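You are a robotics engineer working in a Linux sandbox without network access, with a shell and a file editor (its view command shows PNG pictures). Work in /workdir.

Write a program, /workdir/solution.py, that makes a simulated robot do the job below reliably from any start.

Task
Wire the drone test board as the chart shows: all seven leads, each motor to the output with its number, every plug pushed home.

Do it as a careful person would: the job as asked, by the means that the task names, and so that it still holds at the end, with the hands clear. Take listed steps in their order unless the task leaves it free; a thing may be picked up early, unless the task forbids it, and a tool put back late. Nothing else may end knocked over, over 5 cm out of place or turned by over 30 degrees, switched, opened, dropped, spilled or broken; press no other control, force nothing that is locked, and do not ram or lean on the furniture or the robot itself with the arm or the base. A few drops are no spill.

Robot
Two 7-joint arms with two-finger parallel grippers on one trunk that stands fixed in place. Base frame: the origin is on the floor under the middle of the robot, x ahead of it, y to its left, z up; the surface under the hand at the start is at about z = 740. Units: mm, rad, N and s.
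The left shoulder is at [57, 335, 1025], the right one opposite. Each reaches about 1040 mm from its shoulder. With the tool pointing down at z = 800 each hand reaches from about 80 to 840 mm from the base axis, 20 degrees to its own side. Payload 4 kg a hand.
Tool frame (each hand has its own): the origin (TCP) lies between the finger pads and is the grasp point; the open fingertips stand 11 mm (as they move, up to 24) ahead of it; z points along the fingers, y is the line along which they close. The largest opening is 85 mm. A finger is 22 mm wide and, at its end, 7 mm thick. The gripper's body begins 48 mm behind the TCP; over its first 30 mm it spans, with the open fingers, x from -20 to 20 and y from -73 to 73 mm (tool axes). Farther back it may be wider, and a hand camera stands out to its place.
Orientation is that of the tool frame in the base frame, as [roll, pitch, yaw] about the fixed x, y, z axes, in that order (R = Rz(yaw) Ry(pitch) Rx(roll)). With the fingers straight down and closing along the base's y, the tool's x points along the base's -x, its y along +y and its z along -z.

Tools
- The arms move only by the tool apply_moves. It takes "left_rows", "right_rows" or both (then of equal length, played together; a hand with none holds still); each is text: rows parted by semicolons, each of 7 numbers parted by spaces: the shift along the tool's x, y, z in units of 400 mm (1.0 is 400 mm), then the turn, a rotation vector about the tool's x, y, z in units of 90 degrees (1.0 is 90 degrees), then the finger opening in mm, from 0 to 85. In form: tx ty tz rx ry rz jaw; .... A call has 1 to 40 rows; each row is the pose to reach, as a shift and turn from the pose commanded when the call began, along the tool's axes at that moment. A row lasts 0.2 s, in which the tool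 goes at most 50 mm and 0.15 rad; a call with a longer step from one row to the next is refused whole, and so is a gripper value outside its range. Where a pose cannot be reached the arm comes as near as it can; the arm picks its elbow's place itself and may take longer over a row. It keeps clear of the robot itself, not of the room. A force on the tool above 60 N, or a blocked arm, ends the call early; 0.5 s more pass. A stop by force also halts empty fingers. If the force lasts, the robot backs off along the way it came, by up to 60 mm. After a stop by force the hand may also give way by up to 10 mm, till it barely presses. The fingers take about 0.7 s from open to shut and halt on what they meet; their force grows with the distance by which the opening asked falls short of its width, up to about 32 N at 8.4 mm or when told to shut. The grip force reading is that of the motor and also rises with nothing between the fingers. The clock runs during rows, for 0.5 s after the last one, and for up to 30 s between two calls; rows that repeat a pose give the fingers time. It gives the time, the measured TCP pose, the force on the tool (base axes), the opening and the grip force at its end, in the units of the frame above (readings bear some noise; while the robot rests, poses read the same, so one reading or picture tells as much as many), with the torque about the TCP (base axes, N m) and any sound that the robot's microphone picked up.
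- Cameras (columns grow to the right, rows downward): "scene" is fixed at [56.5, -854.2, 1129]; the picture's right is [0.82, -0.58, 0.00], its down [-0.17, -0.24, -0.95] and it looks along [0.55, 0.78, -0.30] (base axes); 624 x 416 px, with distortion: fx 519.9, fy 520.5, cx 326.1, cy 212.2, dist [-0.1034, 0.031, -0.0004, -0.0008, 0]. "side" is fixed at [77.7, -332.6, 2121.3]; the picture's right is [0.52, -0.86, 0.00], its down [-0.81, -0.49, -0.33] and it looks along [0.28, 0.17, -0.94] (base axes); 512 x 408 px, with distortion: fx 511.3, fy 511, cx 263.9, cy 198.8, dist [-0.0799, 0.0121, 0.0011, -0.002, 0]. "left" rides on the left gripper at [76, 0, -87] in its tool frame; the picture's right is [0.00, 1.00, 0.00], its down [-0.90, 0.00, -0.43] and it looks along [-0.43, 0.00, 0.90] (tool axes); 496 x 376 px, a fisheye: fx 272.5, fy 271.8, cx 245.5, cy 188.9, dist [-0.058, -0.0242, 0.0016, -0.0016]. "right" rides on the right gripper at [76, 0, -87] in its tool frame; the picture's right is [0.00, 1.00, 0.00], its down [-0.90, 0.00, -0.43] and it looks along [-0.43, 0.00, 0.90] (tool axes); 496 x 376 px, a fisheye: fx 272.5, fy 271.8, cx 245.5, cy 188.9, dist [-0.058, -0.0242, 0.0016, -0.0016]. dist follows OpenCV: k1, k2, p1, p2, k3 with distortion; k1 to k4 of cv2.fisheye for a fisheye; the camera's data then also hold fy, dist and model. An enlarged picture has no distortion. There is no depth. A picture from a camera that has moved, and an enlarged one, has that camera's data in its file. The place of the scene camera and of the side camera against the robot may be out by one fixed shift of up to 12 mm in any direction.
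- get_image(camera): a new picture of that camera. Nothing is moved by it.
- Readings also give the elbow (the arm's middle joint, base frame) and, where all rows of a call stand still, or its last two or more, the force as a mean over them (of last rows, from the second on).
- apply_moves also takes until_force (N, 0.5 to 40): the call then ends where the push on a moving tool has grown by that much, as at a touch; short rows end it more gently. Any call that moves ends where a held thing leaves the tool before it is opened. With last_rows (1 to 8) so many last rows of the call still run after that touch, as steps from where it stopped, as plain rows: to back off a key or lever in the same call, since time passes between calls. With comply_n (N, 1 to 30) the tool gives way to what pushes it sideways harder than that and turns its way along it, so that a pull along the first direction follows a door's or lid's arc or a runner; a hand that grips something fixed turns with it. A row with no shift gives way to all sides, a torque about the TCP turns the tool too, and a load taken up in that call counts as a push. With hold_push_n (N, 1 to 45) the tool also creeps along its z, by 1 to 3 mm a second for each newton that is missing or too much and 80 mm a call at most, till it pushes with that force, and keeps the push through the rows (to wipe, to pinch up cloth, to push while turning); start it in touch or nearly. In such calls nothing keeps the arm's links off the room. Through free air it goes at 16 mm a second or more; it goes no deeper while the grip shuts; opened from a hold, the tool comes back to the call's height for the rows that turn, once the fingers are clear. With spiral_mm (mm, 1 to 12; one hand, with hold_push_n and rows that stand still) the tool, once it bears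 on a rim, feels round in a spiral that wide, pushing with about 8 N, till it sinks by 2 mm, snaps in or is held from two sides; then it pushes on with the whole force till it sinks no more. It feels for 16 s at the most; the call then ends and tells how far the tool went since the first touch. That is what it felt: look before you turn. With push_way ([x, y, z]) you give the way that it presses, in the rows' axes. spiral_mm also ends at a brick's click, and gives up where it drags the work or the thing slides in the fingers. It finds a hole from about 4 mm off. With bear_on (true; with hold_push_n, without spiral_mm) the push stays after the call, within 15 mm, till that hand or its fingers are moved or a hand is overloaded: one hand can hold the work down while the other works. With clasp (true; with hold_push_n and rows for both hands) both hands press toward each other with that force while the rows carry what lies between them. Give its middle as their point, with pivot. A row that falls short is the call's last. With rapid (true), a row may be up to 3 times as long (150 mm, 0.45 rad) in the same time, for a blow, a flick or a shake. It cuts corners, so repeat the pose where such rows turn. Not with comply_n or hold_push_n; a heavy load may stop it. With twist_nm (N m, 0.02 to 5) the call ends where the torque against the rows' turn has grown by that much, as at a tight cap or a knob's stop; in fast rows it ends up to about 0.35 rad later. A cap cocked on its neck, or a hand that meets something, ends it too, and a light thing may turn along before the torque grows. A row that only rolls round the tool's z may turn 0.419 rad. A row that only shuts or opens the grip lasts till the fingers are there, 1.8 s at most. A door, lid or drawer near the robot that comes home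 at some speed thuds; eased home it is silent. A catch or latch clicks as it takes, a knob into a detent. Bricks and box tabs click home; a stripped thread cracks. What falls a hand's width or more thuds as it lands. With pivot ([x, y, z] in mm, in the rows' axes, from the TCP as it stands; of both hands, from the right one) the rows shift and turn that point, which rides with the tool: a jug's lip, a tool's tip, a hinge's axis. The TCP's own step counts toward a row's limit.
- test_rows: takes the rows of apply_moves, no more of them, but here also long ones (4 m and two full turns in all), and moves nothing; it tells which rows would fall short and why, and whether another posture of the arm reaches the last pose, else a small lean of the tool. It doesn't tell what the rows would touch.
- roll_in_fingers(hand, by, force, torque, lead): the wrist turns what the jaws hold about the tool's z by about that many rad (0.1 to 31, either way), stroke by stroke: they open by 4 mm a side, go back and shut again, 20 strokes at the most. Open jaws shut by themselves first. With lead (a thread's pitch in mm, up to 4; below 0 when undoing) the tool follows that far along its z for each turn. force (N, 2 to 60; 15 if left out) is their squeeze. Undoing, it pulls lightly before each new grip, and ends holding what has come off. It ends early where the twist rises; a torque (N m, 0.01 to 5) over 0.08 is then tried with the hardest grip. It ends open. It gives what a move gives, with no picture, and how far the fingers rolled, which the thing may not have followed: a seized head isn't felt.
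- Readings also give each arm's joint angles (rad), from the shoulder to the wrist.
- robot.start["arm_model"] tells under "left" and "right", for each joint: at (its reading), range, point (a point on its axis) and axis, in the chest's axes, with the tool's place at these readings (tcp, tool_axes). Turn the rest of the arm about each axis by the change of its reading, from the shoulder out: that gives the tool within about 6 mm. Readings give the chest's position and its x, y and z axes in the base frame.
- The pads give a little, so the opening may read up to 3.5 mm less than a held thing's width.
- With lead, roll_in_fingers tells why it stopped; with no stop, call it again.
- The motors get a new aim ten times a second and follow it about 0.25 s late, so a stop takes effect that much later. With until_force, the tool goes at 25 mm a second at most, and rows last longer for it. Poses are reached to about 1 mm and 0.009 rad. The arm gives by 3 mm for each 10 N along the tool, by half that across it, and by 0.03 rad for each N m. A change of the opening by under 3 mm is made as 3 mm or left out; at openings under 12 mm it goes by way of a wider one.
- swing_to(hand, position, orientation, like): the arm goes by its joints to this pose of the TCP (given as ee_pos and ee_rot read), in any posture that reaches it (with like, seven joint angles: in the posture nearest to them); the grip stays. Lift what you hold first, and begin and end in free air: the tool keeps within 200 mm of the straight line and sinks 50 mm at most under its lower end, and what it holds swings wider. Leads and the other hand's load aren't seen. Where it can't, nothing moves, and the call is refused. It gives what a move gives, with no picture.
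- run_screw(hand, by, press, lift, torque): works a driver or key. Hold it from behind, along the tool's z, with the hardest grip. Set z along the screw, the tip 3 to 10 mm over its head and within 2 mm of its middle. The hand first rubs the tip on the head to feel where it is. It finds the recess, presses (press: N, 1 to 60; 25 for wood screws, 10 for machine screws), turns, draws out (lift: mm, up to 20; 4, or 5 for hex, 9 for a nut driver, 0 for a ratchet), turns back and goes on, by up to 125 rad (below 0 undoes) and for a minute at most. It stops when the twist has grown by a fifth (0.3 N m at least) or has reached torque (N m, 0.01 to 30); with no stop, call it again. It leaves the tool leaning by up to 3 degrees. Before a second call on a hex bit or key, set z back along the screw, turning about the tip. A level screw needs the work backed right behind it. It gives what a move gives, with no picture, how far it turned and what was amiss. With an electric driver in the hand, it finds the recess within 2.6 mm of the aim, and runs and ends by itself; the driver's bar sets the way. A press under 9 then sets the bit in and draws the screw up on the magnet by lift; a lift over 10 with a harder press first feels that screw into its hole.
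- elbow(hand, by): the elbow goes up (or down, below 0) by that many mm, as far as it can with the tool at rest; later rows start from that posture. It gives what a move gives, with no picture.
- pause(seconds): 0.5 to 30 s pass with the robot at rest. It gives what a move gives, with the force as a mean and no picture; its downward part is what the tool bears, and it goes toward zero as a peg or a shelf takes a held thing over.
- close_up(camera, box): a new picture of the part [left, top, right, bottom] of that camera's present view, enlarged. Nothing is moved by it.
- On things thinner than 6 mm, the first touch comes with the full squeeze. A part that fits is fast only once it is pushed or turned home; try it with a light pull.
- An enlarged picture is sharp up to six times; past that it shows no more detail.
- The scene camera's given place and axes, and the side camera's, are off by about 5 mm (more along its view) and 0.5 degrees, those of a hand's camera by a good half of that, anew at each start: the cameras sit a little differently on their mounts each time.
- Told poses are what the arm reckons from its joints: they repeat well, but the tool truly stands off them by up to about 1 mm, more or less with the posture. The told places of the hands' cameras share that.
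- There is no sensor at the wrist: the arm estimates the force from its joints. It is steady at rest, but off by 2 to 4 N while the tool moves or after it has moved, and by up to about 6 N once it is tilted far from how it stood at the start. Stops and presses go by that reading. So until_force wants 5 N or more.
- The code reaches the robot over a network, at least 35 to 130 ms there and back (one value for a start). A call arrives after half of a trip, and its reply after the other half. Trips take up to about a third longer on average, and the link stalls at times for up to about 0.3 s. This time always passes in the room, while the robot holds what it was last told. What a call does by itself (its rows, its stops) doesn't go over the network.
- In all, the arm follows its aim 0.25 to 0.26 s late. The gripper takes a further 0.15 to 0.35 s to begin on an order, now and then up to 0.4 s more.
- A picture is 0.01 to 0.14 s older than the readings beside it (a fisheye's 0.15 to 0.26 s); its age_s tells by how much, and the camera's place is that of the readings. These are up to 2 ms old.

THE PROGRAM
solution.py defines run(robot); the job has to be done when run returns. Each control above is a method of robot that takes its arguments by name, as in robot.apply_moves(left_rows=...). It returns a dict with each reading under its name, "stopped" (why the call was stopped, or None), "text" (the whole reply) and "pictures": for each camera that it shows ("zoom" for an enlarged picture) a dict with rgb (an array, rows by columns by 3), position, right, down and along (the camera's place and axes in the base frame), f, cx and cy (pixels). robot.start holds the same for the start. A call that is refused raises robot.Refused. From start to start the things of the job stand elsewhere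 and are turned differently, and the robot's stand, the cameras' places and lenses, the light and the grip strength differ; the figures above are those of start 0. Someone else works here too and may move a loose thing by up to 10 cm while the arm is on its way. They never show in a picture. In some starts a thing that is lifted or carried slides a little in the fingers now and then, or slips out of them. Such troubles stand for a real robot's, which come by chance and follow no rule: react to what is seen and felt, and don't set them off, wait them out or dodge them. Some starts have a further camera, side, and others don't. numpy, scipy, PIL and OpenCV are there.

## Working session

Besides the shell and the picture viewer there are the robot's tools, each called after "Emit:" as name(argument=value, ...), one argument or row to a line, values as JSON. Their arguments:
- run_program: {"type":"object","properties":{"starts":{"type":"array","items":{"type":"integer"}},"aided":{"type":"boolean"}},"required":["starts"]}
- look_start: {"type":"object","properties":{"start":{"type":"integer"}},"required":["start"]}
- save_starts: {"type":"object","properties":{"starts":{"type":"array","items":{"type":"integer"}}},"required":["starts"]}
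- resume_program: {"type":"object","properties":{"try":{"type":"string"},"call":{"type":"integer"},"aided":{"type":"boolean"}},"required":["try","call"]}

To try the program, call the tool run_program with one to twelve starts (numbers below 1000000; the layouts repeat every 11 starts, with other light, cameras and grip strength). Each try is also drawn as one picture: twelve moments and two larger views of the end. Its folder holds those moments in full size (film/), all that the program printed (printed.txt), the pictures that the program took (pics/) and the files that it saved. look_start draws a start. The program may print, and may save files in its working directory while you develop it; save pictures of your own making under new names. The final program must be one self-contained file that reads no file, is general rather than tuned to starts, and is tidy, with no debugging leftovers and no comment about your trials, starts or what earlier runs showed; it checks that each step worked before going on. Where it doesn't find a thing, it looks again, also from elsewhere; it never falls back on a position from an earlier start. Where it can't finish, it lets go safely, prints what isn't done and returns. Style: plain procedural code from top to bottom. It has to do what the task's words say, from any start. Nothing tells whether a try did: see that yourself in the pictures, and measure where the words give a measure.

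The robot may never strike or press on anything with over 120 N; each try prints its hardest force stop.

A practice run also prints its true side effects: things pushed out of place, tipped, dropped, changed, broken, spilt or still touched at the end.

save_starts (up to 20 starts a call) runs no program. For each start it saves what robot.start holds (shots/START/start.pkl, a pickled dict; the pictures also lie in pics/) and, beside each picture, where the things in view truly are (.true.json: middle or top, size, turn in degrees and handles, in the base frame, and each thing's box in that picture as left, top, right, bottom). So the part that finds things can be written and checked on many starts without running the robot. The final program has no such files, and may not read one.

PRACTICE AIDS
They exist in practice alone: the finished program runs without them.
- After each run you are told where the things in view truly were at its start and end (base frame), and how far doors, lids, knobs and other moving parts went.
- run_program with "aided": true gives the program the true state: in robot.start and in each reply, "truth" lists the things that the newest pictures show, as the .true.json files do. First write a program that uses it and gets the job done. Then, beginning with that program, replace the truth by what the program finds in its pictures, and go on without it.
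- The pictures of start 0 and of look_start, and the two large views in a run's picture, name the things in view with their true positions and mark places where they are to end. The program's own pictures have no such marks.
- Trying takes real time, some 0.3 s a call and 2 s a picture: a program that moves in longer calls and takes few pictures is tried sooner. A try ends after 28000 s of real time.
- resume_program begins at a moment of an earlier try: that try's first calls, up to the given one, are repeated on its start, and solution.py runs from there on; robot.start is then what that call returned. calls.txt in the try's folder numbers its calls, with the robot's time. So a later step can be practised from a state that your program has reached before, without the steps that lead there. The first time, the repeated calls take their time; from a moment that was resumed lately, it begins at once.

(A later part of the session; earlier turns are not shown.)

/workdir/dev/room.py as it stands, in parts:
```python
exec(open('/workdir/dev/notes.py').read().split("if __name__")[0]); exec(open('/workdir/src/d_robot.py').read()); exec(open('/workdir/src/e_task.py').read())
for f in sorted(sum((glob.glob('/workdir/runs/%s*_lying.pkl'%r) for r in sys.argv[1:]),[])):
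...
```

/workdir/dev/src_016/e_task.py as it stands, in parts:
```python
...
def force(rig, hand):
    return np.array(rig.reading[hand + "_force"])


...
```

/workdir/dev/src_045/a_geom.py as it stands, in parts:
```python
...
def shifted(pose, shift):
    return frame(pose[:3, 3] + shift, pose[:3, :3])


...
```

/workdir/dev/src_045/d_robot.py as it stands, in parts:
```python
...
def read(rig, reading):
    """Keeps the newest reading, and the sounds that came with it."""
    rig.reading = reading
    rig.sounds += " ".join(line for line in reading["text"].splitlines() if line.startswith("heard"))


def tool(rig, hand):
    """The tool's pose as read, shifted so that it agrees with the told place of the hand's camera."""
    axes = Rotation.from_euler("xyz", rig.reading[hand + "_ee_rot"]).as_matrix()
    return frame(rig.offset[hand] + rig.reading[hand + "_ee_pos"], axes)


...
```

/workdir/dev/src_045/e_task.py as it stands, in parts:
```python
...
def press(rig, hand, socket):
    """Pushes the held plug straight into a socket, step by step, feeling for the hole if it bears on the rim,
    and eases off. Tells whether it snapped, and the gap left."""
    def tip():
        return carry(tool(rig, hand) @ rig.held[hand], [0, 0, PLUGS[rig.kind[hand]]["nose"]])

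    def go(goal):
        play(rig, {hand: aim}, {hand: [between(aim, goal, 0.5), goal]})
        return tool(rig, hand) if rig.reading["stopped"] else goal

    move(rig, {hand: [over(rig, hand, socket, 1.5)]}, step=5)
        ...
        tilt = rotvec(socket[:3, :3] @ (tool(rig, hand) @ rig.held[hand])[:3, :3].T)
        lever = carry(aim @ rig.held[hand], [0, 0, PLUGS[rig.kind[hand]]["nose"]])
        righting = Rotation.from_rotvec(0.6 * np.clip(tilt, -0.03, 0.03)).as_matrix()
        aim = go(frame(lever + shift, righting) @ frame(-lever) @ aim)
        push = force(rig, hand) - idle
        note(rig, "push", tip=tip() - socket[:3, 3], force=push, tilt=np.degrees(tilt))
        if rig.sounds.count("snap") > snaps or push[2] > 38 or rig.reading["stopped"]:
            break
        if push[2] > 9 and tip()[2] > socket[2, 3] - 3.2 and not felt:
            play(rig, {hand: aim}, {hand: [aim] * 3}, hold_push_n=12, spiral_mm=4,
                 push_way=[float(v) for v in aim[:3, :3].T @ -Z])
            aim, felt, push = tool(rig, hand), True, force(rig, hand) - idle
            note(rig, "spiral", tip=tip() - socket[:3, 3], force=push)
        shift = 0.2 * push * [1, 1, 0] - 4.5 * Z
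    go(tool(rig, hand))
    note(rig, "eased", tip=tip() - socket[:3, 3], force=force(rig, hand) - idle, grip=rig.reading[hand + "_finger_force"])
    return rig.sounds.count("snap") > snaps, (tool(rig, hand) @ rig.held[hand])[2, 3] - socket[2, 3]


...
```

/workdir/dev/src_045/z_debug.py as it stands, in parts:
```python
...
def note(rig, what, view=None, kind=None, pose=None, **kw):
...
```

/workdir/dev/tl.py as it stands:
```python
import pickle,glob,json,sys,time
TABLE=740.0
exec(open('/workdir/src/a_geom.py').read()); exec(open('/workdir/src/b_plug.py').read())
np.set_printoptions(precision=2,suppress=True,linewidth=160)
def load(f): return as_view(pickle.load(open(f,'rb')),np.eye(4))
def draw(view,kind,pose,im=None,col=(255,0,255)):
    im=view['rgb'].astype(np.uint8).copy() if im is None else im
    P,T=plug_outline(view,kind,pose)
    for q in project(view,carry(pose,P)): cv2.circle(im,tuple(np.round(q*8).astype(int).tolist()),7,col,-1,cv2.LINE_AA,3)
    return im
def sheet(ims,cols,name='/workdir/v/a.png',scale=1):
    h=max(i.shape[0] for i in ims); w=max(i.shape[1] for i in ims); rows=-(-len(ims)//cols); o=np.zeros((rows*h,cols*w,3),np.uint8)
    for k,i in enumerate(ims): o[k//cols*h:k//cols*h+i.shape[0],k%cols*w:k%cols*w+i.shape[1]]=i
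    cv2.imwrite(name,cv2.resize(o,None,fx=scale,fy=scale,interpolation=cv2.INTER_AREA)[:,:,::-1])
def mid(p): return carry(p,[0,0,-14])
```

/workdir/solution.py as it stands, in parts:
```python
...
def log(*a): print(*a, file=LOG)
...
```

```bash
cd /workdir; cp dev/clean_045.py solution.py; ls runs | tail -20; python3 - <<'E'
import glob,re,numpy as np
rows=[]
for f in sorted(glob.glob('runs/0[34]*/log.txt')+glob.glob('runs/0[34]*/*/log.txt')):
    sp=False
    for l in open(f):
        if ' above ' in l: sp=False
        if 'spiral tip' in l: sp=True
        m=re.search(r'eased tip=\[(.*?)\] force=\[(.*?)\]',l)
        if m: rows.append((f,sp,np.array(m.group(1).split(),float),np.array(m.group(2).split(),float)))
print(len(rows))
for sp in (False,True):
    F=np.array([r[3] for r in rows if r[1]==sp]); n=np.linalg.norm(F,axis=1)
    print(sp,len(F),'mean',F.mean(0).round(1),'sd',F.std(0).round(1),'pct',np.percentile(n,[50,75,90,95,99,100]).round(1))
for r in rows:
    if np.linalg.norm(r[3])>6: print(r[0][5:25],r[1],r[2],r[3])
E
```

```text
043_start205
043_start206
043_start207
043_start208
044_start153
044_start208
045_start6000
045_start6001
045_start6002
045_start6003
045_start6004
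045_start6005
045_start6006
045_start6007
045_start6008
045_start6009
045_start6010
045_start6011
046_start141
047_start141
930
False 674 mean [ 0.2 -0.   0.5] sd [1.2 1.2 1.3] pct [1.8 2.4 3.3 3.8 4.7 5.4]
True 256 mean [-0.3 -1.   4. ] sd [3.6 3.4 3.9] pct [ 3.1 10.1 13.  14.9 17.7 18. ]
033_start15/log.txt True [ -0.08   0.14 -10.62] [-0.9 -2.6  7.1]
033_start17/log.txt True [ 0.71  0.58 -9.94] [7.9 0.5 9.1]
033_start7/log.txt True [-0.49  0.18 -9.64] [-2.1 -2.7  8.5]
036_start110/log.txt True [-0.43  0.17 -8.54] [-4.4 -3.4  8.2]
036_start110/log.txt True [-2.24 -0.51 -7.36] [0.  8.9 8.4]
036_start110/log.txt True [-1.63 -0.08 -7.68] [12.3  2.4  4.3]
036_start110/log.txt True [-0.44  0.31 -8.66] [ 2.1 -5.5  7.2]
036_start110/log.txt True [-0.27  0.05 -8.39] [13.3  1.6  8.9]
036_start111/log.txt True [-0.44  0.61 -9.85] [-10.6  -6.    7.9]
036_start113/log.txt True [-0.14 -0.12 -8.77] [-3.8 -3.1  5.4]
036_start113/log.txt True [-0.65  0.01 -8.76] [-2.7 -6.1  8.6]
036_start113/log.txt True [ 4.900e-01 -1.000e-02 -1.003e+01] [-0.8  0.4  7.3]
036_start114/log.txt True [-1.05  0.19 -8.61] [ 2.9 -9.  11.1]
036_start114/log.txt True [-1.25 -0.01 -8.28] [ 0.7 -3.   7.5]
036_start114/log.txt True [-0.86  0.14 -7.68] [ -6.8 -12.3  10.8]
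036_start115/log.txt True [-0.84 -0.37 -8.75] [-0.8 -5.4  7.3]
036_start115/log.txt True [  0.09  -0.4  -10.  ] [ 1.8 -1.9  8.4]
036_start115/log.txt True [-0.37 -0.17 -8.76] [-1.1 -6.4  8. ]
036_start116/log.txt True [-0.23 -0.23 -9.51] [-13.6   6.4   9.9]
036_start117/log.txt True [-0.14 -0.01 -9.98] [-3.   1.3 11.5]
036_start118/log.txt True [-1.18 -0.23 -8.85] [-0.2  2.9  6.4]
036_start118/log.txt True [-0.04  0.4  -9.16] [ 2.2 -0.8  9.6]
036_start119/log.txt True [-0.82  0.31 -8.48] [-3.6 -5.3  9.3]
036_start119/log.txt True [-1.   -0.2  -8.72] [-4.8 -2.1  9.2]
036_start119/log.txt True [-0.55 -0.12 -5.65] [ 0.3 -2.3  7.8]
036_start120/log.txt True [-6.19 -0.11 -3.2 ] [-1.6 -9.7  8.1]
036_start120/log.txt True [-6.02  0.06 -2.23] [1.3 1.  9.3]
036_start120/log.txt True [-6.03  0.4  -4.13] [-1.4 -2.5  8.7]
036_start120/log.txt True [-5.73  0.04 -2.99] [ 0.1 -5.8  6.5]
036_start120/log.txt True [-0.83  0.59 -9.25] [ 0.  -3.4  9.8]
037_start121/log.txt True [  0.23   0.11 -10.04] [-1.3 -3.1 12.5]
037_start122/log.txt True [ 0.08  0.28 -9.66] [-0.2 -2.7  7.8]
037_start122/log.txt True [-0.29  0.26 -9.73] [-2.1 -4.4  5.3]
037_start122/log.txt True [ -0.32   0.34 -10.02] [ 9.9 -9.6  6.8]
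037_start124/log.txt True [-0.57  0.08 -9.53] [-2.2 -2.1 11.4]
037_start124/log.txt True [-0.41  0.09 -9.68] [-3.1  2.2  9.3]
037_start125/log.txt True [-0.91  0.12 -9.13] [-0.7 -0.6 13.5]
037_start126/log.txt True [  0.53   0.1  -10.06] [2.9 3.  8.3]
037_start126/log.txt True [  0.36  -0.48 -10.37] [-9.5  5.8 11.9]
037_start126/log.txt True [ 0.1   0.08 -9.71] [ 0.5 -8.1  7.3]
038_start127/log.txt True [-0.05 -0.39 -9.82] [-1.2  4.6  8.6]
038_start127/log.txt True [ -0.14   0.2  -10.18] [-11.5   2.    6.8]
038_start127/log.txt True [ 0.03  0.16 -9.03] [ 9.  -7.   8.6]
038_start128/log.txt True [  0.18   0.26 -10.43] [-0.7  0.3  8.4]
038_start128/log.txt True [-0.11 -0.18 -9.85] [-4.3 -3.4  8.8]
038_start128/log.txt True [ 0.08 -0.48 -9.26] [-1.5 -1.8  9.1]
038_start133/log.txt True [ -0.27  -0.1  -10.33] [-5.5  5.3  9.7]
038_start133/log.txt True [-0.07 -0.17 -9.93] [-3.  -3.1 10. ]
038_start134/log.txt True [-1.16  0.24 -9.85] [  5.2 -11.5   7.9]
038_start135/log.txt True [ 0.32  0.36 -9.58] [ 1.8 -8.3  6.7]
038_start135/log.txt True [-0.3  -0.07 -9.82] [-2.4  1.4  8.6]
038_start136/log.txt True [-0.44  0.13 -9.76] [ 4.8 -4.4  4.6]
038_start136/log.txt True [-0.09  0.16 -9.86] [-0.4  0.3  7.3]
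039_start137/log.txt True [-0.47  0.15 -9.81] [-2.4  1.5 11.6]
039_start138/log.txt True [ 0.39  0.17 -9.73] [ -6.2 -10.6   8.2]
039_start138/log.txt True [-0.27  0.11 -9.73] [ 3.  -5.9  9.3]
039_start138/log.txt True [ 0.24 -1.03 -8.44] [-0.2 -4.9  5.6]
039_start139/log.txt True [-0.2   0.01 -9.84] [ 8.3 -7.6  5.1]
039_start140/log.txt True [-0.57  0.12 -9.82] [ 0.4 -7.2  8.6]
039_start140/log.txt True [ 0.1  -1.15 -8.79] [-12.7  -6.    8. ]
039_start141/log.txt True [-0.31  0.36 -9.98] [-1.6 -6.  10.4]
039_start141/log.txt True [-0.09  0.59 -9.74] [  5.1 -13.6   5.6]
039_start142/log.txt True [-0.54  0.32 -9.5 ] [13.8  3.3  6. ]
039_start143/log.txt True [-0.35 -0.12 -9.91] [-1.  -1.1  8.5]
039_start143/log.txt True [ 0.09  0.22 -9.59] [-10.4  -1.    7.5]
039_start143/log.txt True [ 0.03 -0.19 -9.88] [-0.4  1.3 10.2]
039_start143/log.txt True [ -1.5   -0.06 -11.25] [-0.6  0.2  9.8]
039_start144/log.txt True [ 0.01  0.11 -9.8 ] [-5.2  2.6 11.7]
039_start144/log.txt True [ 0.25 -1.88 -9.07] [-4.9 -1.3  8.8]
039_start145/log.txt True [ -0.87   0.12 -10.  ] [ 3.  -2.5  6.5]
039_start145/log.txt True [ -0.09   0.19 -10.08] [-3.2  4.3  9.2]
039_start145/log.txt True [-0.65  0.34 -9.39] [ 1.2 -8.1  7. ]
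039_start148/log.txt True [-0.51  0.22 -9.55] [-12.3  -5.9  11.3]
039_start148/log.txt True [-0.4  -0.07 -9.94] [2.5 2.9 5.9]
040_start151/log.txt True [-0.37  0.26 -9.66] [-4.7  5.3 12.1]
040_start152/log.txt True [-0.52  0.05 -9.85] [ 1.  -0.6  7.2]
040_start152/log.txt True [-0.55 -0.31 -9.66] [-3.9  1.4 10.6]
040_start153/log.txt True [-0.47  0.28 -9.82] [ 1.1 -5.4  8.3]
040_start156/log.txt True [-0.55  0.38 -9.7 ] [ -1.4 -10.    8.4]
040_start157/log.txt True [-0.95 -1.65 -8.05] [9.  3.8 6.5]
040_start158/log.txt True [ 1.000e-02 -2.000e-02 -1.043e+01] [-3.  -0.6 10.1]
040_start159/log.txt True [-0.6  -0.02 -9.79] [12.4  1.   8. ]
043_start200/log.txt True [ 0.22  0.07 -9.84] [-9.4 -7.2 10.1]
043_start201/log.txt True [ -0.41   0.05 -10.14] [-2.2  1.2 12. ]
043_start202/log.txt True [-0.25  0.14 -9.28] [-8.2 -1.8  9.5]
043_start203/log.txt True [ -0.47   0.15 -10.03] [-1.3 -9.5  9.4]
043_start203/log.txt True [-0.75 -0.23 -9.61] [-3.1  2.1  9.8]
043_start203/log.txt True [-0.07  0.6  -9.57] [ 3.4 -2.5  9.5]
043_start203/log.txt True [-0.07 -0.68 -9.06] [ 0.9 10.1  6.7]
043_start204/log.txt True [-0.6   0.39 -9.62] [-2.2 -7.3  8.5]
043_start204/log.txt True [-0.01  0.49 -9.66] [-3.7 -0.7  9.1]
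043_start205/log.txt True [-0.03 -1.57 -8.2 ] [ 1.7 -1.2  7.1]
043_start206/log.txt True [-0.34  0.04 -9.91] [10.1  2.6  4.6]
043_start206/log.txt True [  0.17  -0.41 -10.2 ] [-14.    3.6  10.4]
043_start208/log.txt True [-0.03 -0.09 -9.5 ] [-6.2 -5.1  9.5]
043_start208/log.txt True [-0.46  0.26 -9.43] [-2.8  2.7  6.9]
043_start208/log.txt True [ -0.2   -0.03 -10.05] [-1.1 -4.9  8.3]
044_start153/log.txt True [-0.43  0.   -9.75] [-3.4 -2.2  7.6]
044_start153/log.txt True [ 0.19  0.14 -9.99] [-2.7 -2.9  9.9]
044_start153/log.txt True [-0.71 -0.57 -9.47] [ 4.7 12.5  6.5]
044_start208/log.txt True [-0.61 -0.03 -9.51] [ -0.9 -15.2   8.7]
```

```bash
cd /workdir; python3 - <<'E'
p='src/e_task.py'; s=open(p).read()
s=s.replace('''feeling for the hole if it bears on the rim,
    and eases off. Tells whether it snapped, and the gap left."""''','''feeling for the hole if it bears on the rim,
    and eases off till no force is left. Tells whether it snapped, and the gap left."""''')
s=s.replace('''        if push[2] > 9 and tip()[2] > socket[2, 3] - 3.2 and not felt:
''','''        if push[2] > 9 and socket[2, 3] - tip()[2] < min(0.5 + push[2] / 6, 3.2) and not felt:
''')
s=s.replace('''    go(tool(rig, hand))
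    note(rig, "eased"''','''    aim = go(tool(rig, hand))
    for _ in range(3):
        push = force(rig, hand) - idle
        if np.linalg.norm(push) < 5:
            break
        note(rig, "residual", tip=tip() - socket[:3, 3], force=push)
        aim = go(shifted(aim, 0.5 * push))
    note(rig, "eased"''')
open(p,'w').write(s)
E
diff dev/src_045/e_task.py src/e_task.py; ./build.sh
```

```text
447c447
<     and eases off. Tells whether it snapped, and the gap left."""
---
>     and eases off till no force is left. Tells whether it snapped, and the gap left."""
469c469
<         if push[2] > 9 and tip()[2] > socket[2, 3] - 3.2 and not felt:
---
>         if push[2] > 9 and socket[2, 3] - tip()[2] < min(0.5 + push[2] / 6, 3.2) and not felt:
475c475,481
<     go(tool(rig, hand))
---
>     aim = go(tool(rig, hand))
>     for _ in range(3):
>         push = force(rig, hand) - idle
>         if np.linalg.norm(push) < 5:
>             break
>         note(rig, "residual", tip=tip() - socket[:3, 3], force=push)
>         aim = go(shifted(aim, 0.5 * push))
```

Emit:
run_program(
  starts=[6005,6006,6009,6011],
)

```text
start 6005: the program ran to its end; ended at 1060 s after 636 calls; force stops 0; side effects: none; picture: runs/048_start6005/film.png
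truly, at the start (base frame, mm): red power lead middle [558.0, 186.0, 743.0]; yellow power plug middle [415.0, 165.0, 745.0], turned -82.0 degrees; yellow power plug middle [700.0, 207.0, 745.0], turned -82.0 degrees; red power lead middle [571.0, -273.0, 743.0]; yellow power plug middle [428.0, -263.0, 745.0], turned -94.0 degrees; yellow power plug middle [715.0, -283.0, 745.0], turned -94.0 degrees; red power lead middle [625.0, 241.0, 743.0]; yellow power plug middle [481.0, 246.0, 745.0], turned -92.0 degrees; yellow power plug middle [769.0, 235.0, 745.0], turned -92.0 degrees; red power lead middle [631.0, -328.0, 745.0]; yellow power plug middle [493.0, -371.0, 745.0], turned -71.0 degrees; yellow power plug middle [770.0, -293.0, 745.0], turned -78.0 degrees; black barrel lead middle [582.0, 291.0, 743.0]; black barrel plug middle [438.0, 289.0, 745.0], turned -89.0 degrees; black barrel plug middle [725.0, 294.0, 745.0], turned -89.0 degrees; blue network lead middle [629.0, -333.0, 744.0]
truly, at the end (base frame, mm): red power lead middle [672.0, -140.0, 865.0]; yellow power plug middle [659.0, -106.0, 789.0], turned 90.0 degrees; yellow power plug middle [659.0, -178.0, 789.0], turned 90.0 degrees; red power lead middle [566.0, 42.0, 848.0]; yellow power plug middle [615.0, 6.0, 789.0], turned 90.0 degrees; yellow power plug middle [551.0, 78.0, 789.0], turned 90.0 degrees; red power lead middle [672.0, 41.0, 865.0]; yellow power plug middle [659.0, 78.0, 789.0], turned 90.0 degrees; yellow power plug middle [659.0, 6.0, 789.0], turned 90.0 degrees; red power lead middle [586.0, -136.0, 865.0]; yellow power plug middle [551.0, -178.0, 789.0], turned 90.0 degrees; yellow power plug middle [615.0, -106.0, 789.0], turned 90.0 degrees; black barrel lead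 middle [604.0, -53.0, 866.0]; black barrel plug middle [553.0, -50.0, 789.0], turned 90.0 degrees; black barrel plug middle [637.0, -50.0, 789.0], turned 90.0 degrees; blue network lead middle [582.0, 34.0, 865.0]
All seven leads are plugged in.

start 6006: the program ran to its end; ended at 1024 s after 631 calls; force stops 0; side effects: none; picture: runs/048_start6006/film.png
truly, at the start (base frame, mm): red power lead middle [605.0, 208.0, 745.0]; yellow power plug middle [461.0, 210.0, 745.0], turned -92.0 degrees; yellow power plug middle [749.0, 210.0, 746.0], turned -89.0 degrees; red power lead middle [558.0, -275.0, 743.0]; yellow power plug middle [414.0, -281.0, 745.0], turned -88.0 degrees; yellow power plug middle [702.0, -269.0, 745.0], turned -88.0 degrees; red power lead middle [666.0, 209.0, 743.0]; yellow power plug middle [533.0, 262.0, 745.0], turned -111.0 degrees; yellow power plug middle [799.0, 154.0, 745.0], turned -112.0 degrees; red power lead middle [583.0, -324.0, 743.0]; yellow power plug middle [439.0, -327.0, 745.0], turned -89.0 degrees; yellow power plug middle [727.0, -322.0, 745.0], turned -89.0 degrees; black barrel lead middle [611.0, 283.0, 743.0]; black barrel plug middle [467.0, 290.0, 745.0], turned -92.0 degrees; black barrel plug middle [755.0, 277.0, 745.0], turned -92.0 degrees; blue network lead middle [625.0, -417.0, 744.0]
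truly, at the end (base frame, mm): red power lead middle [584.0, -142.0, 856.0]; yellow power plug middle [615.0, -106.0, 789.0], turned 90.0 degrees; yellow power plug middle [551.0, -178.0, 789.0], turned 90.0 degrees; red power lead middle [662.0, 48.0, 867.0]; yellow power plug middle [659.0, 6.0, 789.0], turned 90.0 degrees; yellow power plug middle [659.0, 78.0, 789.0], turned 90.0 degrees; red power lead middle [591.0, 40.0, 865.0]; yellow power plug middle [551.0, 78.0, 789.0], turned 90.0 degrees; yellow power plug middle [615.0, 6.0, 789.0], turned 90.0 degrees; red power lead middle [667.0, -140.0, 867.0]; yellow power plug middle [659.0, -178.0, 789.0], turned 90.0 degrees; yellow power plug middle [659.0, -106.0, 789.0], turned 90.0 degrees; black barrel lead middle [604.0, -52.0, 866.0]; black barrel plug middle [553.0, -50.0, 789.0], turned 90.0 degrees; black barrel plug middle [637.0, -50.0, 789.0], turned 90.0 degrees; blue network lead middle [581.0, 36.0, 865.0]
All seven leads are plugged in.

start 6009: the program ran to its end; ended at 980 s after 629 calls; force stops 1, the hardest at 60 N; side effects: none; picture: runs/048_start6009/film.png
truly, at the start (base frame, mm): red power lead middle [655.0, 216.0, 743.0]; yellow power plug middle [516.0, 180.0, 745.0], turned -75.0 degrees; yellow power plug middle [795.0, 253.0, 745.0], turned -75.0 degrees; red power lead middle [578.0, -279.0, 743.0]; yellow power plug middle [435.0, -296.0, 745.0], turned -83.0 degrees; yellow power plug middle [721.0, -261.0, 745.0], turned -83.0 degrees; red power lead middle [665.0, 286.0, 744.0]; yellow power plug middle [525.0, 253.0, 746.0], turned -74.0 degrees; yellow power plug middle [806.0, 315.0, 745.0], turned -78.0 degrees; red power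 lead middle [548.0, -342.0, 743.0]; yellow power plug middle [405.0, -356.0, 745.0], turned -84.0 degrees; yellow power plug middle [691.0, -328.0, 745.0], turned -84.0 degrees; black barrel lead middle [569.0, 219.0, 743.0]; black barrel plug middle [425.0, 221.0, 745.0], turned -91.0 degrees; black barrel plug middle [712.0, 214.0, 746.0], turned -95.0 degrees; blue network lead middle [680.0, -396.0, 744.0]
truly, at the end (base frame, mm): red power lead middle [671.0, -143.0, 865.0]; yellow power plug middle [659.0, -106.0, 789.0], turned 90.0 degrees; yellow power plug middle [659.0, -178.0, 789.0], turned 90.0 degrees; red power lead middle [565.0, 41.0, 848.0]; yellow power plug middle [615.0, 6.0, 789.0], turned 90.0 degrees; yellow power plug middle [551.0, 78.0, 789.0], turned 90.0 degrees; red power lead middle [581.0, -141.0, 860.0]; yellow power plug middle [615.0, -106.0, 789.0], turned 90.0 degrees; yellow power plug middle [551.0, -178.0, 789.0], turned 90.0 degrees; red power lead middle [664.0, 46.0, 867.0]; yellow power plug middle [659.0, 6.0, 789.0], turned 90.0 degrees; yellow power plug middle [660.0, 78.0, 789.0], turned 90.0 degrees; black barrel lead middle [601.0, -52.0, 867.0]; black barrel plug middle [553.0, -50.0, 789.0], turned 90.0 degrees; black barrel plug middle [637.0, -50.0, 789.0], turned 90.0 degrees; blue network lead middle [583.0, 33.0, 865.0]
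All seven leads are plugged in.

start 6011: the program ran to its end; ended at 1269 s after 759 calls; force stops 0; side effects: none; picture: runs/048_start6011/film.png
truly, at the start (base frame, mm): red power lead middle [575.0, 179.0, 743.0]; yellow power plug middle [431.0, 173.0, 745.0], turned -88.0 degrees; yellow power plug middle [719.0, 185.0, 745.0], turned -88.0 degrees; red power lead middle [630.0, -283.0, 743.0]; yellow power plug middle [488.0, -307.0, 745.0], turned -80.0 degrees; yellow power plug middle [772.0, -259.0, 745.0], turned -80.0 degrees; red power lead middle [647.0, 275.0, 743.0]; yellow power plug middle [503.0, 269.0, 745.0], turned -88.0 degrees; yellow power plug middle [791.0, 281.0, 745.0], turned -88.0 degrees; red power lead middle [678.0, -371.0, 743.0]; yellow power plug middle [534.0, -376.0, 745.0], turned -88.0 degrees; yellow power plug middle [822.0, -367.0, 745.0], turned -88.0 degrees; black barrel lead middle [552.0, 289.0, 743.0]; black barrel plug middle [409.0, 280.0, 745.0], turned -86.0 degrees; black barrel plug middle [695.0, 298.0, 745.0], turned -86.0 degrees; blue network lead middle [690.0, -422.0, 744.0]
truly, at the end (base frame, mm): red power lead middle [686.0, 43.0, 855.0]; yellow power plug middle [659.0, 78.0, 789.0], turned 90.0 degrees; yellow power plug middle [659.0, 6.0, 789.0], turned 90.0 degrees; red power lead middle [614.0, 47.0, 826.0]; yellow power plug middle [615.0, 6.0, 789.0], turned 90.0 degrees; yellow power plug middle [551.0, 78.0, 789.0], turned 90.0 degrees; red power lead middle [586.0, -139.0, 856.0]; yellow power plug middle [615.0, -106.0, 789.0], turned 90.0 degrees; yellow power plug middle [550.0, -178.0, 789.0], turned 90.0 degrees; red power lead middle [668.0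, -143.0, 867.0]; yellow power plug middle [659.0, -178.0, 789.0], turned 90.0 degrees; yellow power plug middle [659.0, -106.0, 789.0], turned 90.0 degrees; black barrel lead middle [603.0, -53.0, 866.0]; black barrel plug middle [553.0, -50.0, 789.0], turned 90.0 degrees; black barrel plug middle [637.0, -50.0, 789.0], turned 90.0 degrees; blue network lead middle [597.0, 26.0, 857.0]
OUT 1 to MOTOR 1: stopped in row 9 (left hand): the held thing left the tool
OUT 3 to MOTOR 3: stopped in row 1 (right hand): the held thing left the tool
OUT 2 to MOTOR 2: a plug has slid in the fingers
OUT 2 to MOTOR 2: stopped in row 13 (right hand): the held thing left the tool
LAN to SCANNER: stopped in row 8 (right hand): the held thing left the tool
All seven leads are plugged in.
```

```bash
cd /workdir; for d in runs/048_*; do echo == $d; grep -c "above tip" $d/log.txt; grep -E "spiral tip|residual" -A0 $d/log.txt; grep -A3 residual $d/log.txt | grep eased; done; grep -n -B12 -A14 -i -E ">>.*(force|60)" runs/048_start6009/log.txt | cut -c1-230 | grep -v spiral | tail -60
```

```text
== runs/048_start6005
14
t=167.4 c=83 spiral tip=[-0.93 -0.07 -3.73] force=[-0.4  0.1  0.1]
--
t=316.0 c=165 spiral tip=[-0.75  0.06 -3.44] force=[ 0.1 -0.9  0.2]
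--
t=344.1 c=180 spiral tip=[-0.95  0.05 -3.62] force=[ 1.5  0.4 -1.8]
--
t=878.4 c=491 spiral tip=[ 0.19 -1.06 -4.15] force=[-13.1  -6.4   8.4]
--
t=881.5 c=494 residual tip=[ 0.4  -0.94 -8.82] force=[-12.   -5.1   8.4]
t=882.5 c=495 eased tip=[ 0.38 -0.98 -8.5 ] force=[-0.6  1.7 -1. ] grip=42.0
== runs/048_start6006
14
t=168.3 c=82 spiral tip=[-0.01  0.   -4.64] force=[-0.8 -0.1 -0.1]
--
t=716.9 c=410 spiral tip=[ 0.12 -0.02 -4.79] force=[ 0.3 -1.2 -1.6]
== runs/048_start6009
14
t=292.0 c=160 spiral tip=[-0.37  0.   -3.98] force=[-1.4 -0.6  1.5]
== runs/048_start6011
14
t=182.4 c=98 spiral tip=[-0.61 -0.03 -3.61] force=[ 1.9 -0.8  0.4]
--
t=389.0 c=217 spiral tip=[-1.51  0.07 -4.12] force=[-0.3 -0.2 -1.1]
--
t=648.6 c=373 spiral tip=[-1.86  0.28 -4.07] force=[-1.5 -1.7 -1.5]
--
t=899.6 c=498 spiral tip=[-0.7  -0.05 -3.77] force=[-7.  -3.4  8.3]
--
t=904.5 c=503 residual tip=[-0.58  0.02 -9.49] force=[-7.2 -4.7  9. ]
t=905.4 c=504 eased tip=[-0.55 -0.08 -9.5 ] force=[3.1 3.6 1. ] grip=38.7
934-n143 t=952.8 c=581 inspect red at [658.3  78.3 789.8] axis [-0.05 -0.   -1.  ] yaw -0 name=MOTOR 3 share=0.29
935-n144 t=952.8 c=582 inspect red at [551.3  78.3 789.3] axis [ 0.01  0.01 -1.  ] yaw -0 name=MOTOR 2 share=0.79
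936-n145 t=952.8 c=583 inspect black at [636.9 -49.7 789.5] axis [ 0.03 -0.01 -1.  ] yaw -0 name=hub 12 V share=0.65
937-n146 t=952.8 c=584 inspect red at [659.4   6.4 789.6] axis [ 0.  0. -1.] yaw -0 name=OUT 3 share=0.84
938-n147 t=952.8 c=585 inspect blue across at [607.4  78.7 790. ] axis [ 0.    0.02 -1.  ] yaw -90 name=SCANNER share=0.71
939-n148 t=952.8 c=586 inspect blue at [553.6  -3.5 789.9] axis [-0.02  0.01 -1.  ] yaw 1 name=LAN share=0.57
940-n149 t=952.8 c=587 inspect red at [614.9   6.4 789.8] axis [-0.05  0.02 -1.  ] yaw -0 name=OUT 2 share=0.44
941-  c588 t=957.3 apply  l [ 584.6   10.6 1024.2] q=[ 0.7 -2.3 -1.8 -0.9] sw=56 F=[-0.6, 0.8, 0.8] w=25.6
942:     >> stops so far: 1, the hardest at 60 N
943-n150 t=957.3 c=589 inspect black at [552.7 -50.  789.7] axis [-0.01  0.01 -1.  ] yaw 0 name=computer 12 V share=0.79
944-n151 t=957.3 c=590 inspect red at [659.7  77.9 789.9] axis [-0.04 -0.   -1.  ] yaw -0 name=MOTOR 3 share=0.62
945-n152 t=957.3 c=591 inspect red at [550.9  78.1 789.7] axis [-0.   -0.01 -1.  ] yaw 0 name=MOTOR 2 share=0.76
946-n153 t=957.3 c=592 inspect black at [636.5 -50.2 789.5] axis [ 0.01  0.   -1.  ] yaw 0 name=hub 12 V share=0.85
947-n154 t=957.3 c=593 inspect red at [658.6   6.1 789.8] axis [-0.02  0.   -1.  ] yaw 0 name=OUT 3 share=0.91
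948-n155 t=957.3 c=594 inspect blue across at [606.8  77.8 790.2] axis [-0.01 -0.01 -1.  ] yaw -90 name=SCANNER share=0.77
949-n156 t=957.3 c=595 inspect blue at [553.2  -4.  790.3] axis [-0.03  0.01 -1.  ] yaw 1 name=LAN share=0.91
950-n157 t=957.3 c=596 inspect red at [615.1   5.9 789.8] axis [-0.02  0.   -1.  ] yaw 0 name=OUT 2 share=0.75
951-  c597 t=959.1 apply  l [ 584.6   10.5 1024.1] q=[ 0.7 -2.3 -1.8 -0.9] sw=56 F=[-0.6, 0.9, 0.8] w=34.8
952:     >> stops so far: 1, the hardest at 60 N
953-  c598 t=960.4 apply  l [ 581.2   11.5 1084.3] q=[ 0.5 -2.3 -1.9 -0.8] sw=58 F=[-1.1, -0.7, -0.6] w=34.8
954:     >> stops so far: 1, the hardest at 60 N
955-  c599 t=963.1 apply  l [506.5 310.7 964.9] q=[ 1.6 -2.4 -1.4 -0.8] sw=52 F=[0.0, -0.8, 0.1] w=34.8
956:     >> stops so far: 1, the hardest at 60 N
957-  c600 t=965.7 apply  r [ 467.9 -109.4  979.7] q=[ 2.  -1.7 -1.5 -1.8] sw=60 F=[2.3, -1.2, 0.1] w=28.9
958:     >> stops so far: 1, the hardest at 60 N
959-n158 t=965.7 c=601 inspect red at [ 658.2 -177.7  790.1] axis [-0.07  0.02 -1.  ] yaw 0 name=MOTOR 1 share=0.58
960-n159 t=965.7 c=602 inspect black at [552.5 -49.8 789.9] axis [-0. -0. -1.] yaw 0 name=computer 12 V share=0.74
961-n160 t=965.7 c=603 inspect black at [635.9 -49.8 789.4] axis [-0.02 -0.01 -1.  ] yaw 0 name=hub 12 V share=0.7
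962-n161 t=965.7 c=604 inspect red at [ 613.5 -105.7  790.4] axis [-0.03  0.   -1.  ] yaw 0 name=OUT 4 share=0.81
963-n162 t=965.7 c=605 inspect red at [ 550.1 -177.7  790.2] axis [-0.04  0.01 -1.  ] yaw 1 name=MOTOR 4 share=0.68
964-n163 t=965.7 c=606 inspect white across at [ 606.  -177.6  790.1] axis [-0.03  0.01 -1.  ] yaw -270 name=CAMERA share=0.77
965-n164 t=965.7 c=607 inspect red at [ 658.4 -106.   790. ] axis [-0.02 -0.   -1.  ] yaw 1 name=OUT 1 share=0.55
966-n165 t=965.7 c=608 inspect white at [552.4 -96.  789.8] axis [-0.01 -0.   -1.  ] yaw -0 name=USB share=0.73
967-  c609 t=970.3 apply  r [ 606.8 -188.5 1012.9] q=[ 1.1 -1.9 -1.8  0.7] sw=97 F=[1.7, 1.8, -0.8] w=28.9
968:     >> stops so far: 1, the hardest at 60 N
969-n166 t=970.3 c=610 inspect red at [ 658.3 -177.3  789.8] axis [-0.03  0.   -1.  ] yaw 1 name=MOTOR 1 share=0.79
970-n167 t=970.3 c=611 inspect black at [552.1 -50.5 789.8] axis [ 0.01 -0.04 -1.  ] yaw 0 name=computer 12 V share=0.54
971-n168 t=970.3 c=612 inspect black at [635.2 -49.9 789.6] axis [ 0.03 -0.02 -1.  ] yaw 0 name=hub 12 V share=0.67
972-n169 t=970.3 c=613 inspect red at [ 614.3 -105.4  789.7] axis [ 0.05 -0.03 -1.  ] yaw 1 name=OUT 4 share=0.61
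973-n170 t=970.3 c=614 inspect red at [ 550.4 -177.6  789.8] axis [ 0.03 -0.04 -1.  ] yaw -0 name=MOTOR 4 share=0.76
974-n171 t=970.3 c=615 inspect white across at [ 605.8 -177.2  789.9] axis [-0.01 -0.   -1.  ] yaw -269 name=CAMERA share=0.88
975-n172 t=970.3 c=616 inspect red at [ 657.8 -105.3  789.7] axis [-0.   -0.02 -1.  ] yaw 0 name=OUT 1 share=0.86
976-n173 t=970.3 c=617 inspect white at [552.1 -96.  789.8] axis [ 0.01 -0.02 -1.  ] yaw 0 name=USB share=0.74
977-  c618 t=974.9 apply  r [ 585.4 -108.6 1026.2] q=[ 1.  -2.1 -1.8 -1. ] sw=74 F=[1.7, 0.3, -0.1] w=28.9
978:     >> stops so far: 1, the hardest at 60 N
979-n174 t=974.9 c=619 inspect red at [ 658.5 -177.9  790. ] axis [-0.05  0.01 -1.  ] yaw 0 name=MOTOR 1 share=0.83
980-n175 t=974.9 c=620 inspect black at [552.4 -49.9 789.6] axis [-0.   -0.01 -1.  ] yaw 1 name=computer 12 V share=0.88
981-n176 t=974.9 c=621 inspect black at [636.2 -49.9 789.4] axis [ 0.02 -0.   -1.  ] yaw -0 name=hub 12 V share=0.86
982-n177 t=974.9 c=622 inspect red at [ 614.2 -105.8  789.9] axis [ 0.  0. -1.] yaw 0 name=OUT 4 share=0.92
983-n178 t=974.9 c=623 inspect red at [ 550.5 -177.8  789.6] axis [-0.01  0.01 -1.  ] yaw 0 name=MOTOR 4 share=0.73
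984-n179 t=974.9 c=624 inspect white across at [ 606.2 -177.8  790. ] axis [-0.01  0.   -1.  ] yaw 89 name=CAMERA share=0.87
985-n180 t=974.9 c=625 inspect red at [ 658.2 -106.1  789.6] axis [-0.02  0.   -1.  ] yaw 0 name=OUT 1 share=0.77
986-n181 t=974.9 c=626 inspect white at [552.4 -96.  790. ] axis [-0. -0. -1.] yaw -0 name=USB share=0.88
987-  c627 t=976.6 apply  r [ 585.3 -108.6 1026.1] q=[ 1.  -2.1 -1.8 -1. ] sw=74 F=[1.6, 0.3, -0.1] w=34.8
988:     >> stops so far: 1, the hardest at 60 N
989-  c628 t=978.1 apply  r [ 585.6 -108.9 1085.7] q=[ 0.8 -2.1 -1.9 -0.8] sw=69 F=[0.7, -0.9, -1.3] w=34.8
990:     >> stops so far: 1, the hardest at 60 N
991-  c629 t=980.2 apply  r [ 506.7 -310.8  966. ] q=[ 1.6 -2.2 -1.6 -0.9] sw=68 F=[-0.2, -1.0, 0.1] w=34.8
992:     >> stops so far: 1, the hardest at 60 N
993-real 1141 s
```

```bash
cd /workdir; n=$(grep -n "stops so far" runs/048_start6009/log.txt | head -1 | cut -d: -f1); sed -n "$((n-28)),$((n+24))p" runs/048_start6009/log.txt | grep -v "stops so far" | cut -c1-250; cat runs/045_start6009/printed.txt
```

```text
n057 t=430.8 c=249 socket computer 12 V share=1.0 off=[ 0.13 -0.01  0.63]
  c250 t=432.8 apply  l [545.8 -50.5 815.8] q=[ 1.6 -1.2 -1.6 -1.9] sw=76 F=[-0.1, 1.1, -0.9] w=12.7
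t=432.8 c=250 above tip=[-0.15 -0.71  1.17]
  c251 t=433.8 apply  l [547.1 -49.9 810.6] q=[ 1.6 -1.2 -1.6 -1.9] sw=76 F=[-0.1, 1.4, 5.7] w=12.7
t=433.8 c=251 push tip=[ 1.45 -0.09 -3.97] force=[0.  0.3 6.6] tilt=[-0.12 -0.03  0.14]
  c252 t=434.7 apply  l [547.3 -50.  809. ] q=[ 1.6 -1.2 -1.6 -1.9] sw=76 F=[-1.5, 2.4, 9.5] w=12.7
t=434.7 c=252 push tip=[ 1.65 -0.24 -5.57] force=[-1.4  1.3 10.4] tilt=[-0.12  0.43  0.03]
  c253 t=435.6 apply  l [547.4 -49.5 807.9] q=[ 1.6 -1.2 -1.6 -1.9] sw=76 F=[-1.6, 1.8, 13.7] w=12.7
t=435.6 c=253 push tip=[ 1.56  0.07 -6.7 ] force=[-1.5  0.7 14.6] tilt=[-0.03  0.43 -0.09]
  c254 t=436.6 apply  l [547.5 -49.8 803.8] q=[ 1.6 -1.2 -1.6 -1.9] sw=77 F=[-1.2, 2.7, 15.0] w=12.7
     >> heard: snap
t=436.6 c=254 push tip=[  1.66  -0.06 -10.8 ] force=[-1.1  1.6 15.9] tilt=[ 0.27  0.14 -0.19]
  c255 t=437.5 apply  l [547.5 -49.8 803.8] q=[ 1.6 -1.2 -1.6 -1.9] sw=77 F=[0.4, 0.6, 0.0] w=12.7
t=437.5 c=255 eased tip=[  1.62  -0.07 -10.81] force=[ 0.5 -0.5  0.9] grip=40.1
  c256 t=438.6 apply  l [547.5 -49.8 803.7] q=[ 1.6 -1.2 -1.6 -1.9] sw=76 F=[0.2, 0.7, -0.3] w=26.8
  c257 t=440.4 apply  l [478.2 -49.9 964.8] q=[ 1.6 -1.5 -1.7 -1.9] sw=71 F=[0.1, -1.0, -2.0] w=26.8
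  c258 t=443.1 apply  l [505.6 309.6 963.4] q=[ 1.6 -2.  -1.7 -1. ] sw=83 F=[-0.5, -0.7, 0.0] w=26.8
t=443.1 c=258 seated computer 12 V 
  c259 t=444.4 apply  l [505.4 310.3 965.8] q=[ 1.6 -2.  -1.7 -1. ] sw=82 F=[-0.3, -0.3, 0.1] w=85.2 | r [ 507. -310.  966.] q=[ 1.6 -2.  -1.7 -1. ] sw=82 F=[0.9, -0.5, 1.7] w=85.2
n058 t=444.4 c=260 survey None found=[(0.46, 806.0, 314.0), (0.45, 526.0, 253.0), (0.2, 707.0, 32.0)]
n059 t=444.4 c=261 survey None found=[(0.46, 721.0, -260.0), (0.42, 434.0, -298.0), (0.18, 704.0, -67.0)]
  c262 t=447.0 apply  l [525.6 251.9 964. ] q=[ 1.5 -2.  -1.7 -1.1] sw=80 F=[-0.3, 0.8, -0.4] w=35.6 | r [ 506.9 -310.1  966.1] q=[ 1.6 -2.  -1.7 -1. ] sw=82 F=[0.9, -0.5, 1.4] w=85.2
  c263 t=448.9 apply  l [526.5 252.  844.7] q=[ 1.7 -1.9 -1.6 -1.2] sw=80 F=[0.6, 1.6, -0.5] w=35.6
n060 t=448.9 c=264 lying red at [526.3 253.  746.1] axis [-0.96 -0.27  0.05] yaw 16 merits=[0.83 0.82 0.82 0.39 0.32 0.33] edge=False band=-0.98
t=448.9 c=264 room crowded=0.01 shift=(-4, 4)
  c265 t=451.4 apply  l [528.9 257.8 780.8] q=[ 1.7 -1.8 -1.5 -1.4] sw=79 F=[0.2, 0.7, -0.3] w=32.4
  c266 t=453.1 apply {'until_force': 8} l [529.4 257.  764.3] q=[ 1.7 -1.7 -1.4 -1.4] sw=78 F=[0.7, 0.2, -0.9] w=32.4
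  c267 t=454.5 apply  l [529.4 257.7 765.8] q=[ 1.7 -1.8 -1.4 -1.4] sw=78 F=[0.5, -1.1, 1.4] w=21.2
     >> stopped in row 1 (left hand): the force on the tool passed its limit at 60 N (the readings are from after the stop); the commanded pose is now the measured one
  c268 t=457.7 apply  l [ 635.   285.5 1093.8] q=[ 0.7 -2.1 -2.  -0.8] sw=69 F=[0.4, 0.4, -1.9] w=21.2
  c269 t=462.6 apply  l [ 450.8  390.3 1089.1] q=[ 1.5 -2.4 -1.7  1. ] sw=59 F=[1.1, 0.5, -0.6] w=21.2
  c270 t=467.0 apply  l [ 445.5   68.9 1086.1] q=[ 1.2 -2.5 -1.7  0.4] sw=50 F=[-0.2, 1.0, -1.3] w=21.2 | r [ 467.  -108.4  965.9] q=[ 1.7 -2.  -1.6  0.4] sw=115 F=[2.9, 1.7, -0.8] w=85.2
  c271 t=473.5 pause {'seconds': 6.0} 
n061 t=473.5 c=274 hanging red at [448.5 -24.4 843.1] axis [ 0.18 -0.74 -0.64] yaw -208 swing=0.0 score=0.62
  c275 t=477.1 elbow {'hand': 'right', 'by': 111.5463357293733} r [ 467.1 -108.7  966. ] q=[ 1.7 -2.2 -1.3  0.6] sw=91 F=[1.4, 2.0, -0.3] w=85.2
  c276 t=479.2 apply  r [ 426.9 -108.4  965.7] q=[ 2.  -2.1 -0.9 -0. ] sw=74 F=[1.4, 0.3, 0.9] w=85.2
n062 t=479.2 c=277 wide None 
n063 t=479.2 c=278 second red at [446.8 -17.5 838. ] axis [ 0.   -0.02 -1.  ] yaw -270 share=0.86
t=479.2 c=278 pose away=-0.46 ahead=-1.11 aside=0.1
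  c279 t=482.1 elbow {'hand': 'right', 'by': -62.06309078759672} r [ 426.8 -108.3  965.6] q=[ 2.  -2.  -1.1 -0.2] sw=88 F=[2.5, 2.0, -1.1] w=85.2
  c280 t=483.9 apply  r [447.9 -52.  902.6] q=[ 1.9 -1.9 -1.2  0.1] sw=91 F=[1.8, 1.7, -0.7] w=60.5
n064 t=483.9 c=281 closer red at [446.7 -17.8 838. ] axis [ 0.   -0.02 -1.  ] yaw -270 share=0.88
  c282 t=485.7 apply  r [448.3 -24.  855.8] q=[ 1.9 -1.8 -1.1  0. ] sw=89 F=[2.9, 1.6, -0.7] w=60.5
OUT 1 to MOTOR 1: stopped in row 12 (left hand): the held thing left the tool
OUT 4 to MOTOR 4: stopped in row 2 (left hand): the force on the tool passed its limit at 60 N (the readings are from after the stop)
All seven leads are plugged in.
```

```bash
cd /workdir; grep -n "def pick_up" -A 26 src/e_task.py; grep -h -B2 "passed its limit" runs/0[34]*/log.txt | cut -c1-200 | head -60; cat dev/notes.py | head -30
```

```text
122:def pick_up(rig):
123-    """Finds a lead on the table and lifts it by one plug."""
124-    plug = find_lead(rig)
125-    hand, grasp = plug.hand, plug.grasp
126-    rig.jaw[hand] = plug.width + 12
127-    wrist = np.degrees(joints(rig, hand)[6])
128-    roll = np.degrees(rotvec(tool(rig, hand)[:3, :3].T @ grasp[:3, :3])[2])
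129-    roll = SIDE[hand] * (wrap(wrist + SIDE[hand] * roll) - wrist)
130-    halfway = rolled(frame([*grasp[:2, 3], tool(rig, hand)[2, 3] - 20], tool(rig, hand)[:3, :3]), roll)[0]
131-    move(rig, {hand: [within_reach(hand, halfway), shifted(grasp, 40 * Z), shifted(grasp, 16 * Z)]})
132-    move(rig, {hand: [grasp]}, step=8, until_force=8)
133-    low_enough = tool(rig, hand)[2, 3] <= rig.table + FINGER_REACH + 7.5
134-    if not (low_enough and 8 < set_jaw(rig, hand, 0) < PLUGS[rig.lead]["body"][1] + 5):
135-        rig.missed.append(grasp)
136-        raise Trouble("the fingers missed the lying plug")
137-    rig.grip[hand] = "flat"
138-    along_cable = -grasp[:3, 0] * [1, 1, 0]
139-    wrist = np.degrees(joints(rig, hand)[6])
140-    slack = frame([0, 0, 0], turn(Z, SIDE[hand] * (np.clip(wrist, -140, 120) - wrist)))
141-    move(rig, {hand: [within_reach(hand, shifted(grasp @ slack, rise * Z + ahead * along_cable))
142-                      for rise, ahead in ((40, 0), (170, 90), (330, 110))]}, step=35, settle=0)
143-    bring_round(rig, hand)
144-
145-
146-def bring_round(rig, hand):
147-    """Turns a lifted lead where it hangs, which sheds any lead that lay across it, and carries it round the board."""
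148-    at = tool(rig, hand)
  c51 t=108.0 apply  l [479.8 289.2 765.2] q=[ 1.9 -1.6 -1.6  1.8] sw=92 F=[0.4, 0.4, 1.4] w=12.0
     >> stops so far: 1, the hardest at 60 N
     >> stopped in row 1 (left hand): the force on the tool passed its limit at 60 N (the readings are from after the stop); the commanded pose is now the measured one
--
  c267 t=454.5 apply  l [529.4 257.7 765.8] q=[ 1.7 -1.8 -1.4 -1.4] sw=78 F=[0.5, -1.1, 1.4] w=21.2
     >> stops so far: 1, the hardest at 60 N
     >> stopped in row 1 (left hand): the force on the tool passed its limit at 60 N (the readings are from after the stop); the commanded pose is now the measured one
exec(open('/workdir/dev/tl.py').read()); exec(open('/workdir/src/c_board.py').read())
def loadn(f):
    d=pickle.load(open(f,'rb')); d['view']['rgb']=cv2.imdecode(d['view']['rgb'],1).astype(np.float32); return d
def picture(f):
    d=loadn(f); v=d['view']; im=v['rgb'].astype(np.uint8).copy()
    if d['pose'] is not None:
        if d['kind'] in PLUGS: draw(v,d['kind'],d['pose'],im)
        else:
            for q in project(v,carry(d['pose'],socket_outlines([d['kind']])[0])): cv2.circle(im,tuple(np.round(q*8).astype(int).tolist()),7,(0,255,255),-1,cv2.LINE_AA,3)
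    cv2.putText(im,f.split('/')[-2][:3]+f.split('/')[-2][9:]+' '+f.split('/')[-1][:-4],(4,18),0,0.6,(255,0,0),2); return im
if __name__=='__main__':
    cols,scale=int(sys.argv[1]),float(sys.argv[2]); F=[]
    for a in sys.argv[3:]:
        run,ns=a.split(':'); run=run.replace('_','_start')
        for n in ns.split(','): F+=glob.glob('/workdir/runs/%s/n%03d_*.pkl'%(run,int(n)))
    sheet([picture(f) for f in F],cols,scale=scale)
```

```bash
cd /workdir; python3 dev/notes.py 1 1.0 048_6009:60; ls v/; grep -c "until_force': 8" runs/048_start6009/log.txt; python3 - <<'E'
import glob,re,numpy as np
# height at which the jaws close and the force after closing
R=[]
for f in sorted(glob.glob('runs/04*/log.txt')+glob.glob('runs/03[6-9]*/log.txt')):
    L=[l for l in open(f) if '>>' not in l]
    for i,l in enumerate(L):
        if "{'until_force': 8}" in l and i+1<len(L) and 'apply' in L[i+1]:
            g=lambda l:(np.array(re.search(r'[lr] \[(.*?)\]',l).group(1).split(),float),np.array(eval(re.search(r'F=(\[.*?\])',l).group(1))),float(re.search(r'w=([\d.]+)\s*$',l).group(1)))
            a,b=g(l),g(L[i+1]); room=[x for x in L[max(0,i-4):i] if 'room' in x]
            R.append((a[0][2],a[1][2],b[0][2],b[1][2],b[2],float(re.search(r'crowded=([\d.]+)',room[0]).group(1)) if room else -1))
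R=np.array(R); print(len(R))
for name,m in (('clear',(R[:,5]>=0)&(R[:,5]<0.05)),('crowded',R[:,5]>=0.05)):
    print(name,m.sum()); print(np.percentile(R[m][:,:4],[1,10,50,90,99],axis=0).round(1))
E
```

```text
a.png
all_left.png
all_right.png
all_scene.png
all_side.png
d_black.png
d_blue.png
d_red.png
d_white.png
t1.png
t2.png
7
539
clear 484
[[ 7.638e+02 -2.000e+00  7.641e+02 -2.000e+00]
 [ 7.645e+02 -9.000e-01  7.647e+02 -8.000e-01]
 [ 7.655e+02  6.000e-01  7.656e+02  7.000e-01]
 [ 7.666e+02  2.200e+00  7.667e+02  2.400e+00]
 [ 7.673e+02  3.600e+00  7.678e+02  3.800e+00]]
crowded 55
[[ 7.674e+02 -9.000e-01  7.675e+02 -7.000e-01]
 [ 7.678e+02 -2.000e-01  7.680e+02  1.000e-01]
 [ 7.691e+02  1.000e+00  7.691e+02  1.100e+00]
 [ 7.703e+02  2.000e+00  7.705e+02  2.200e+00]
 [ 7.730e+02  3.000e+00  7.730e+02  3.400e+00]]
```

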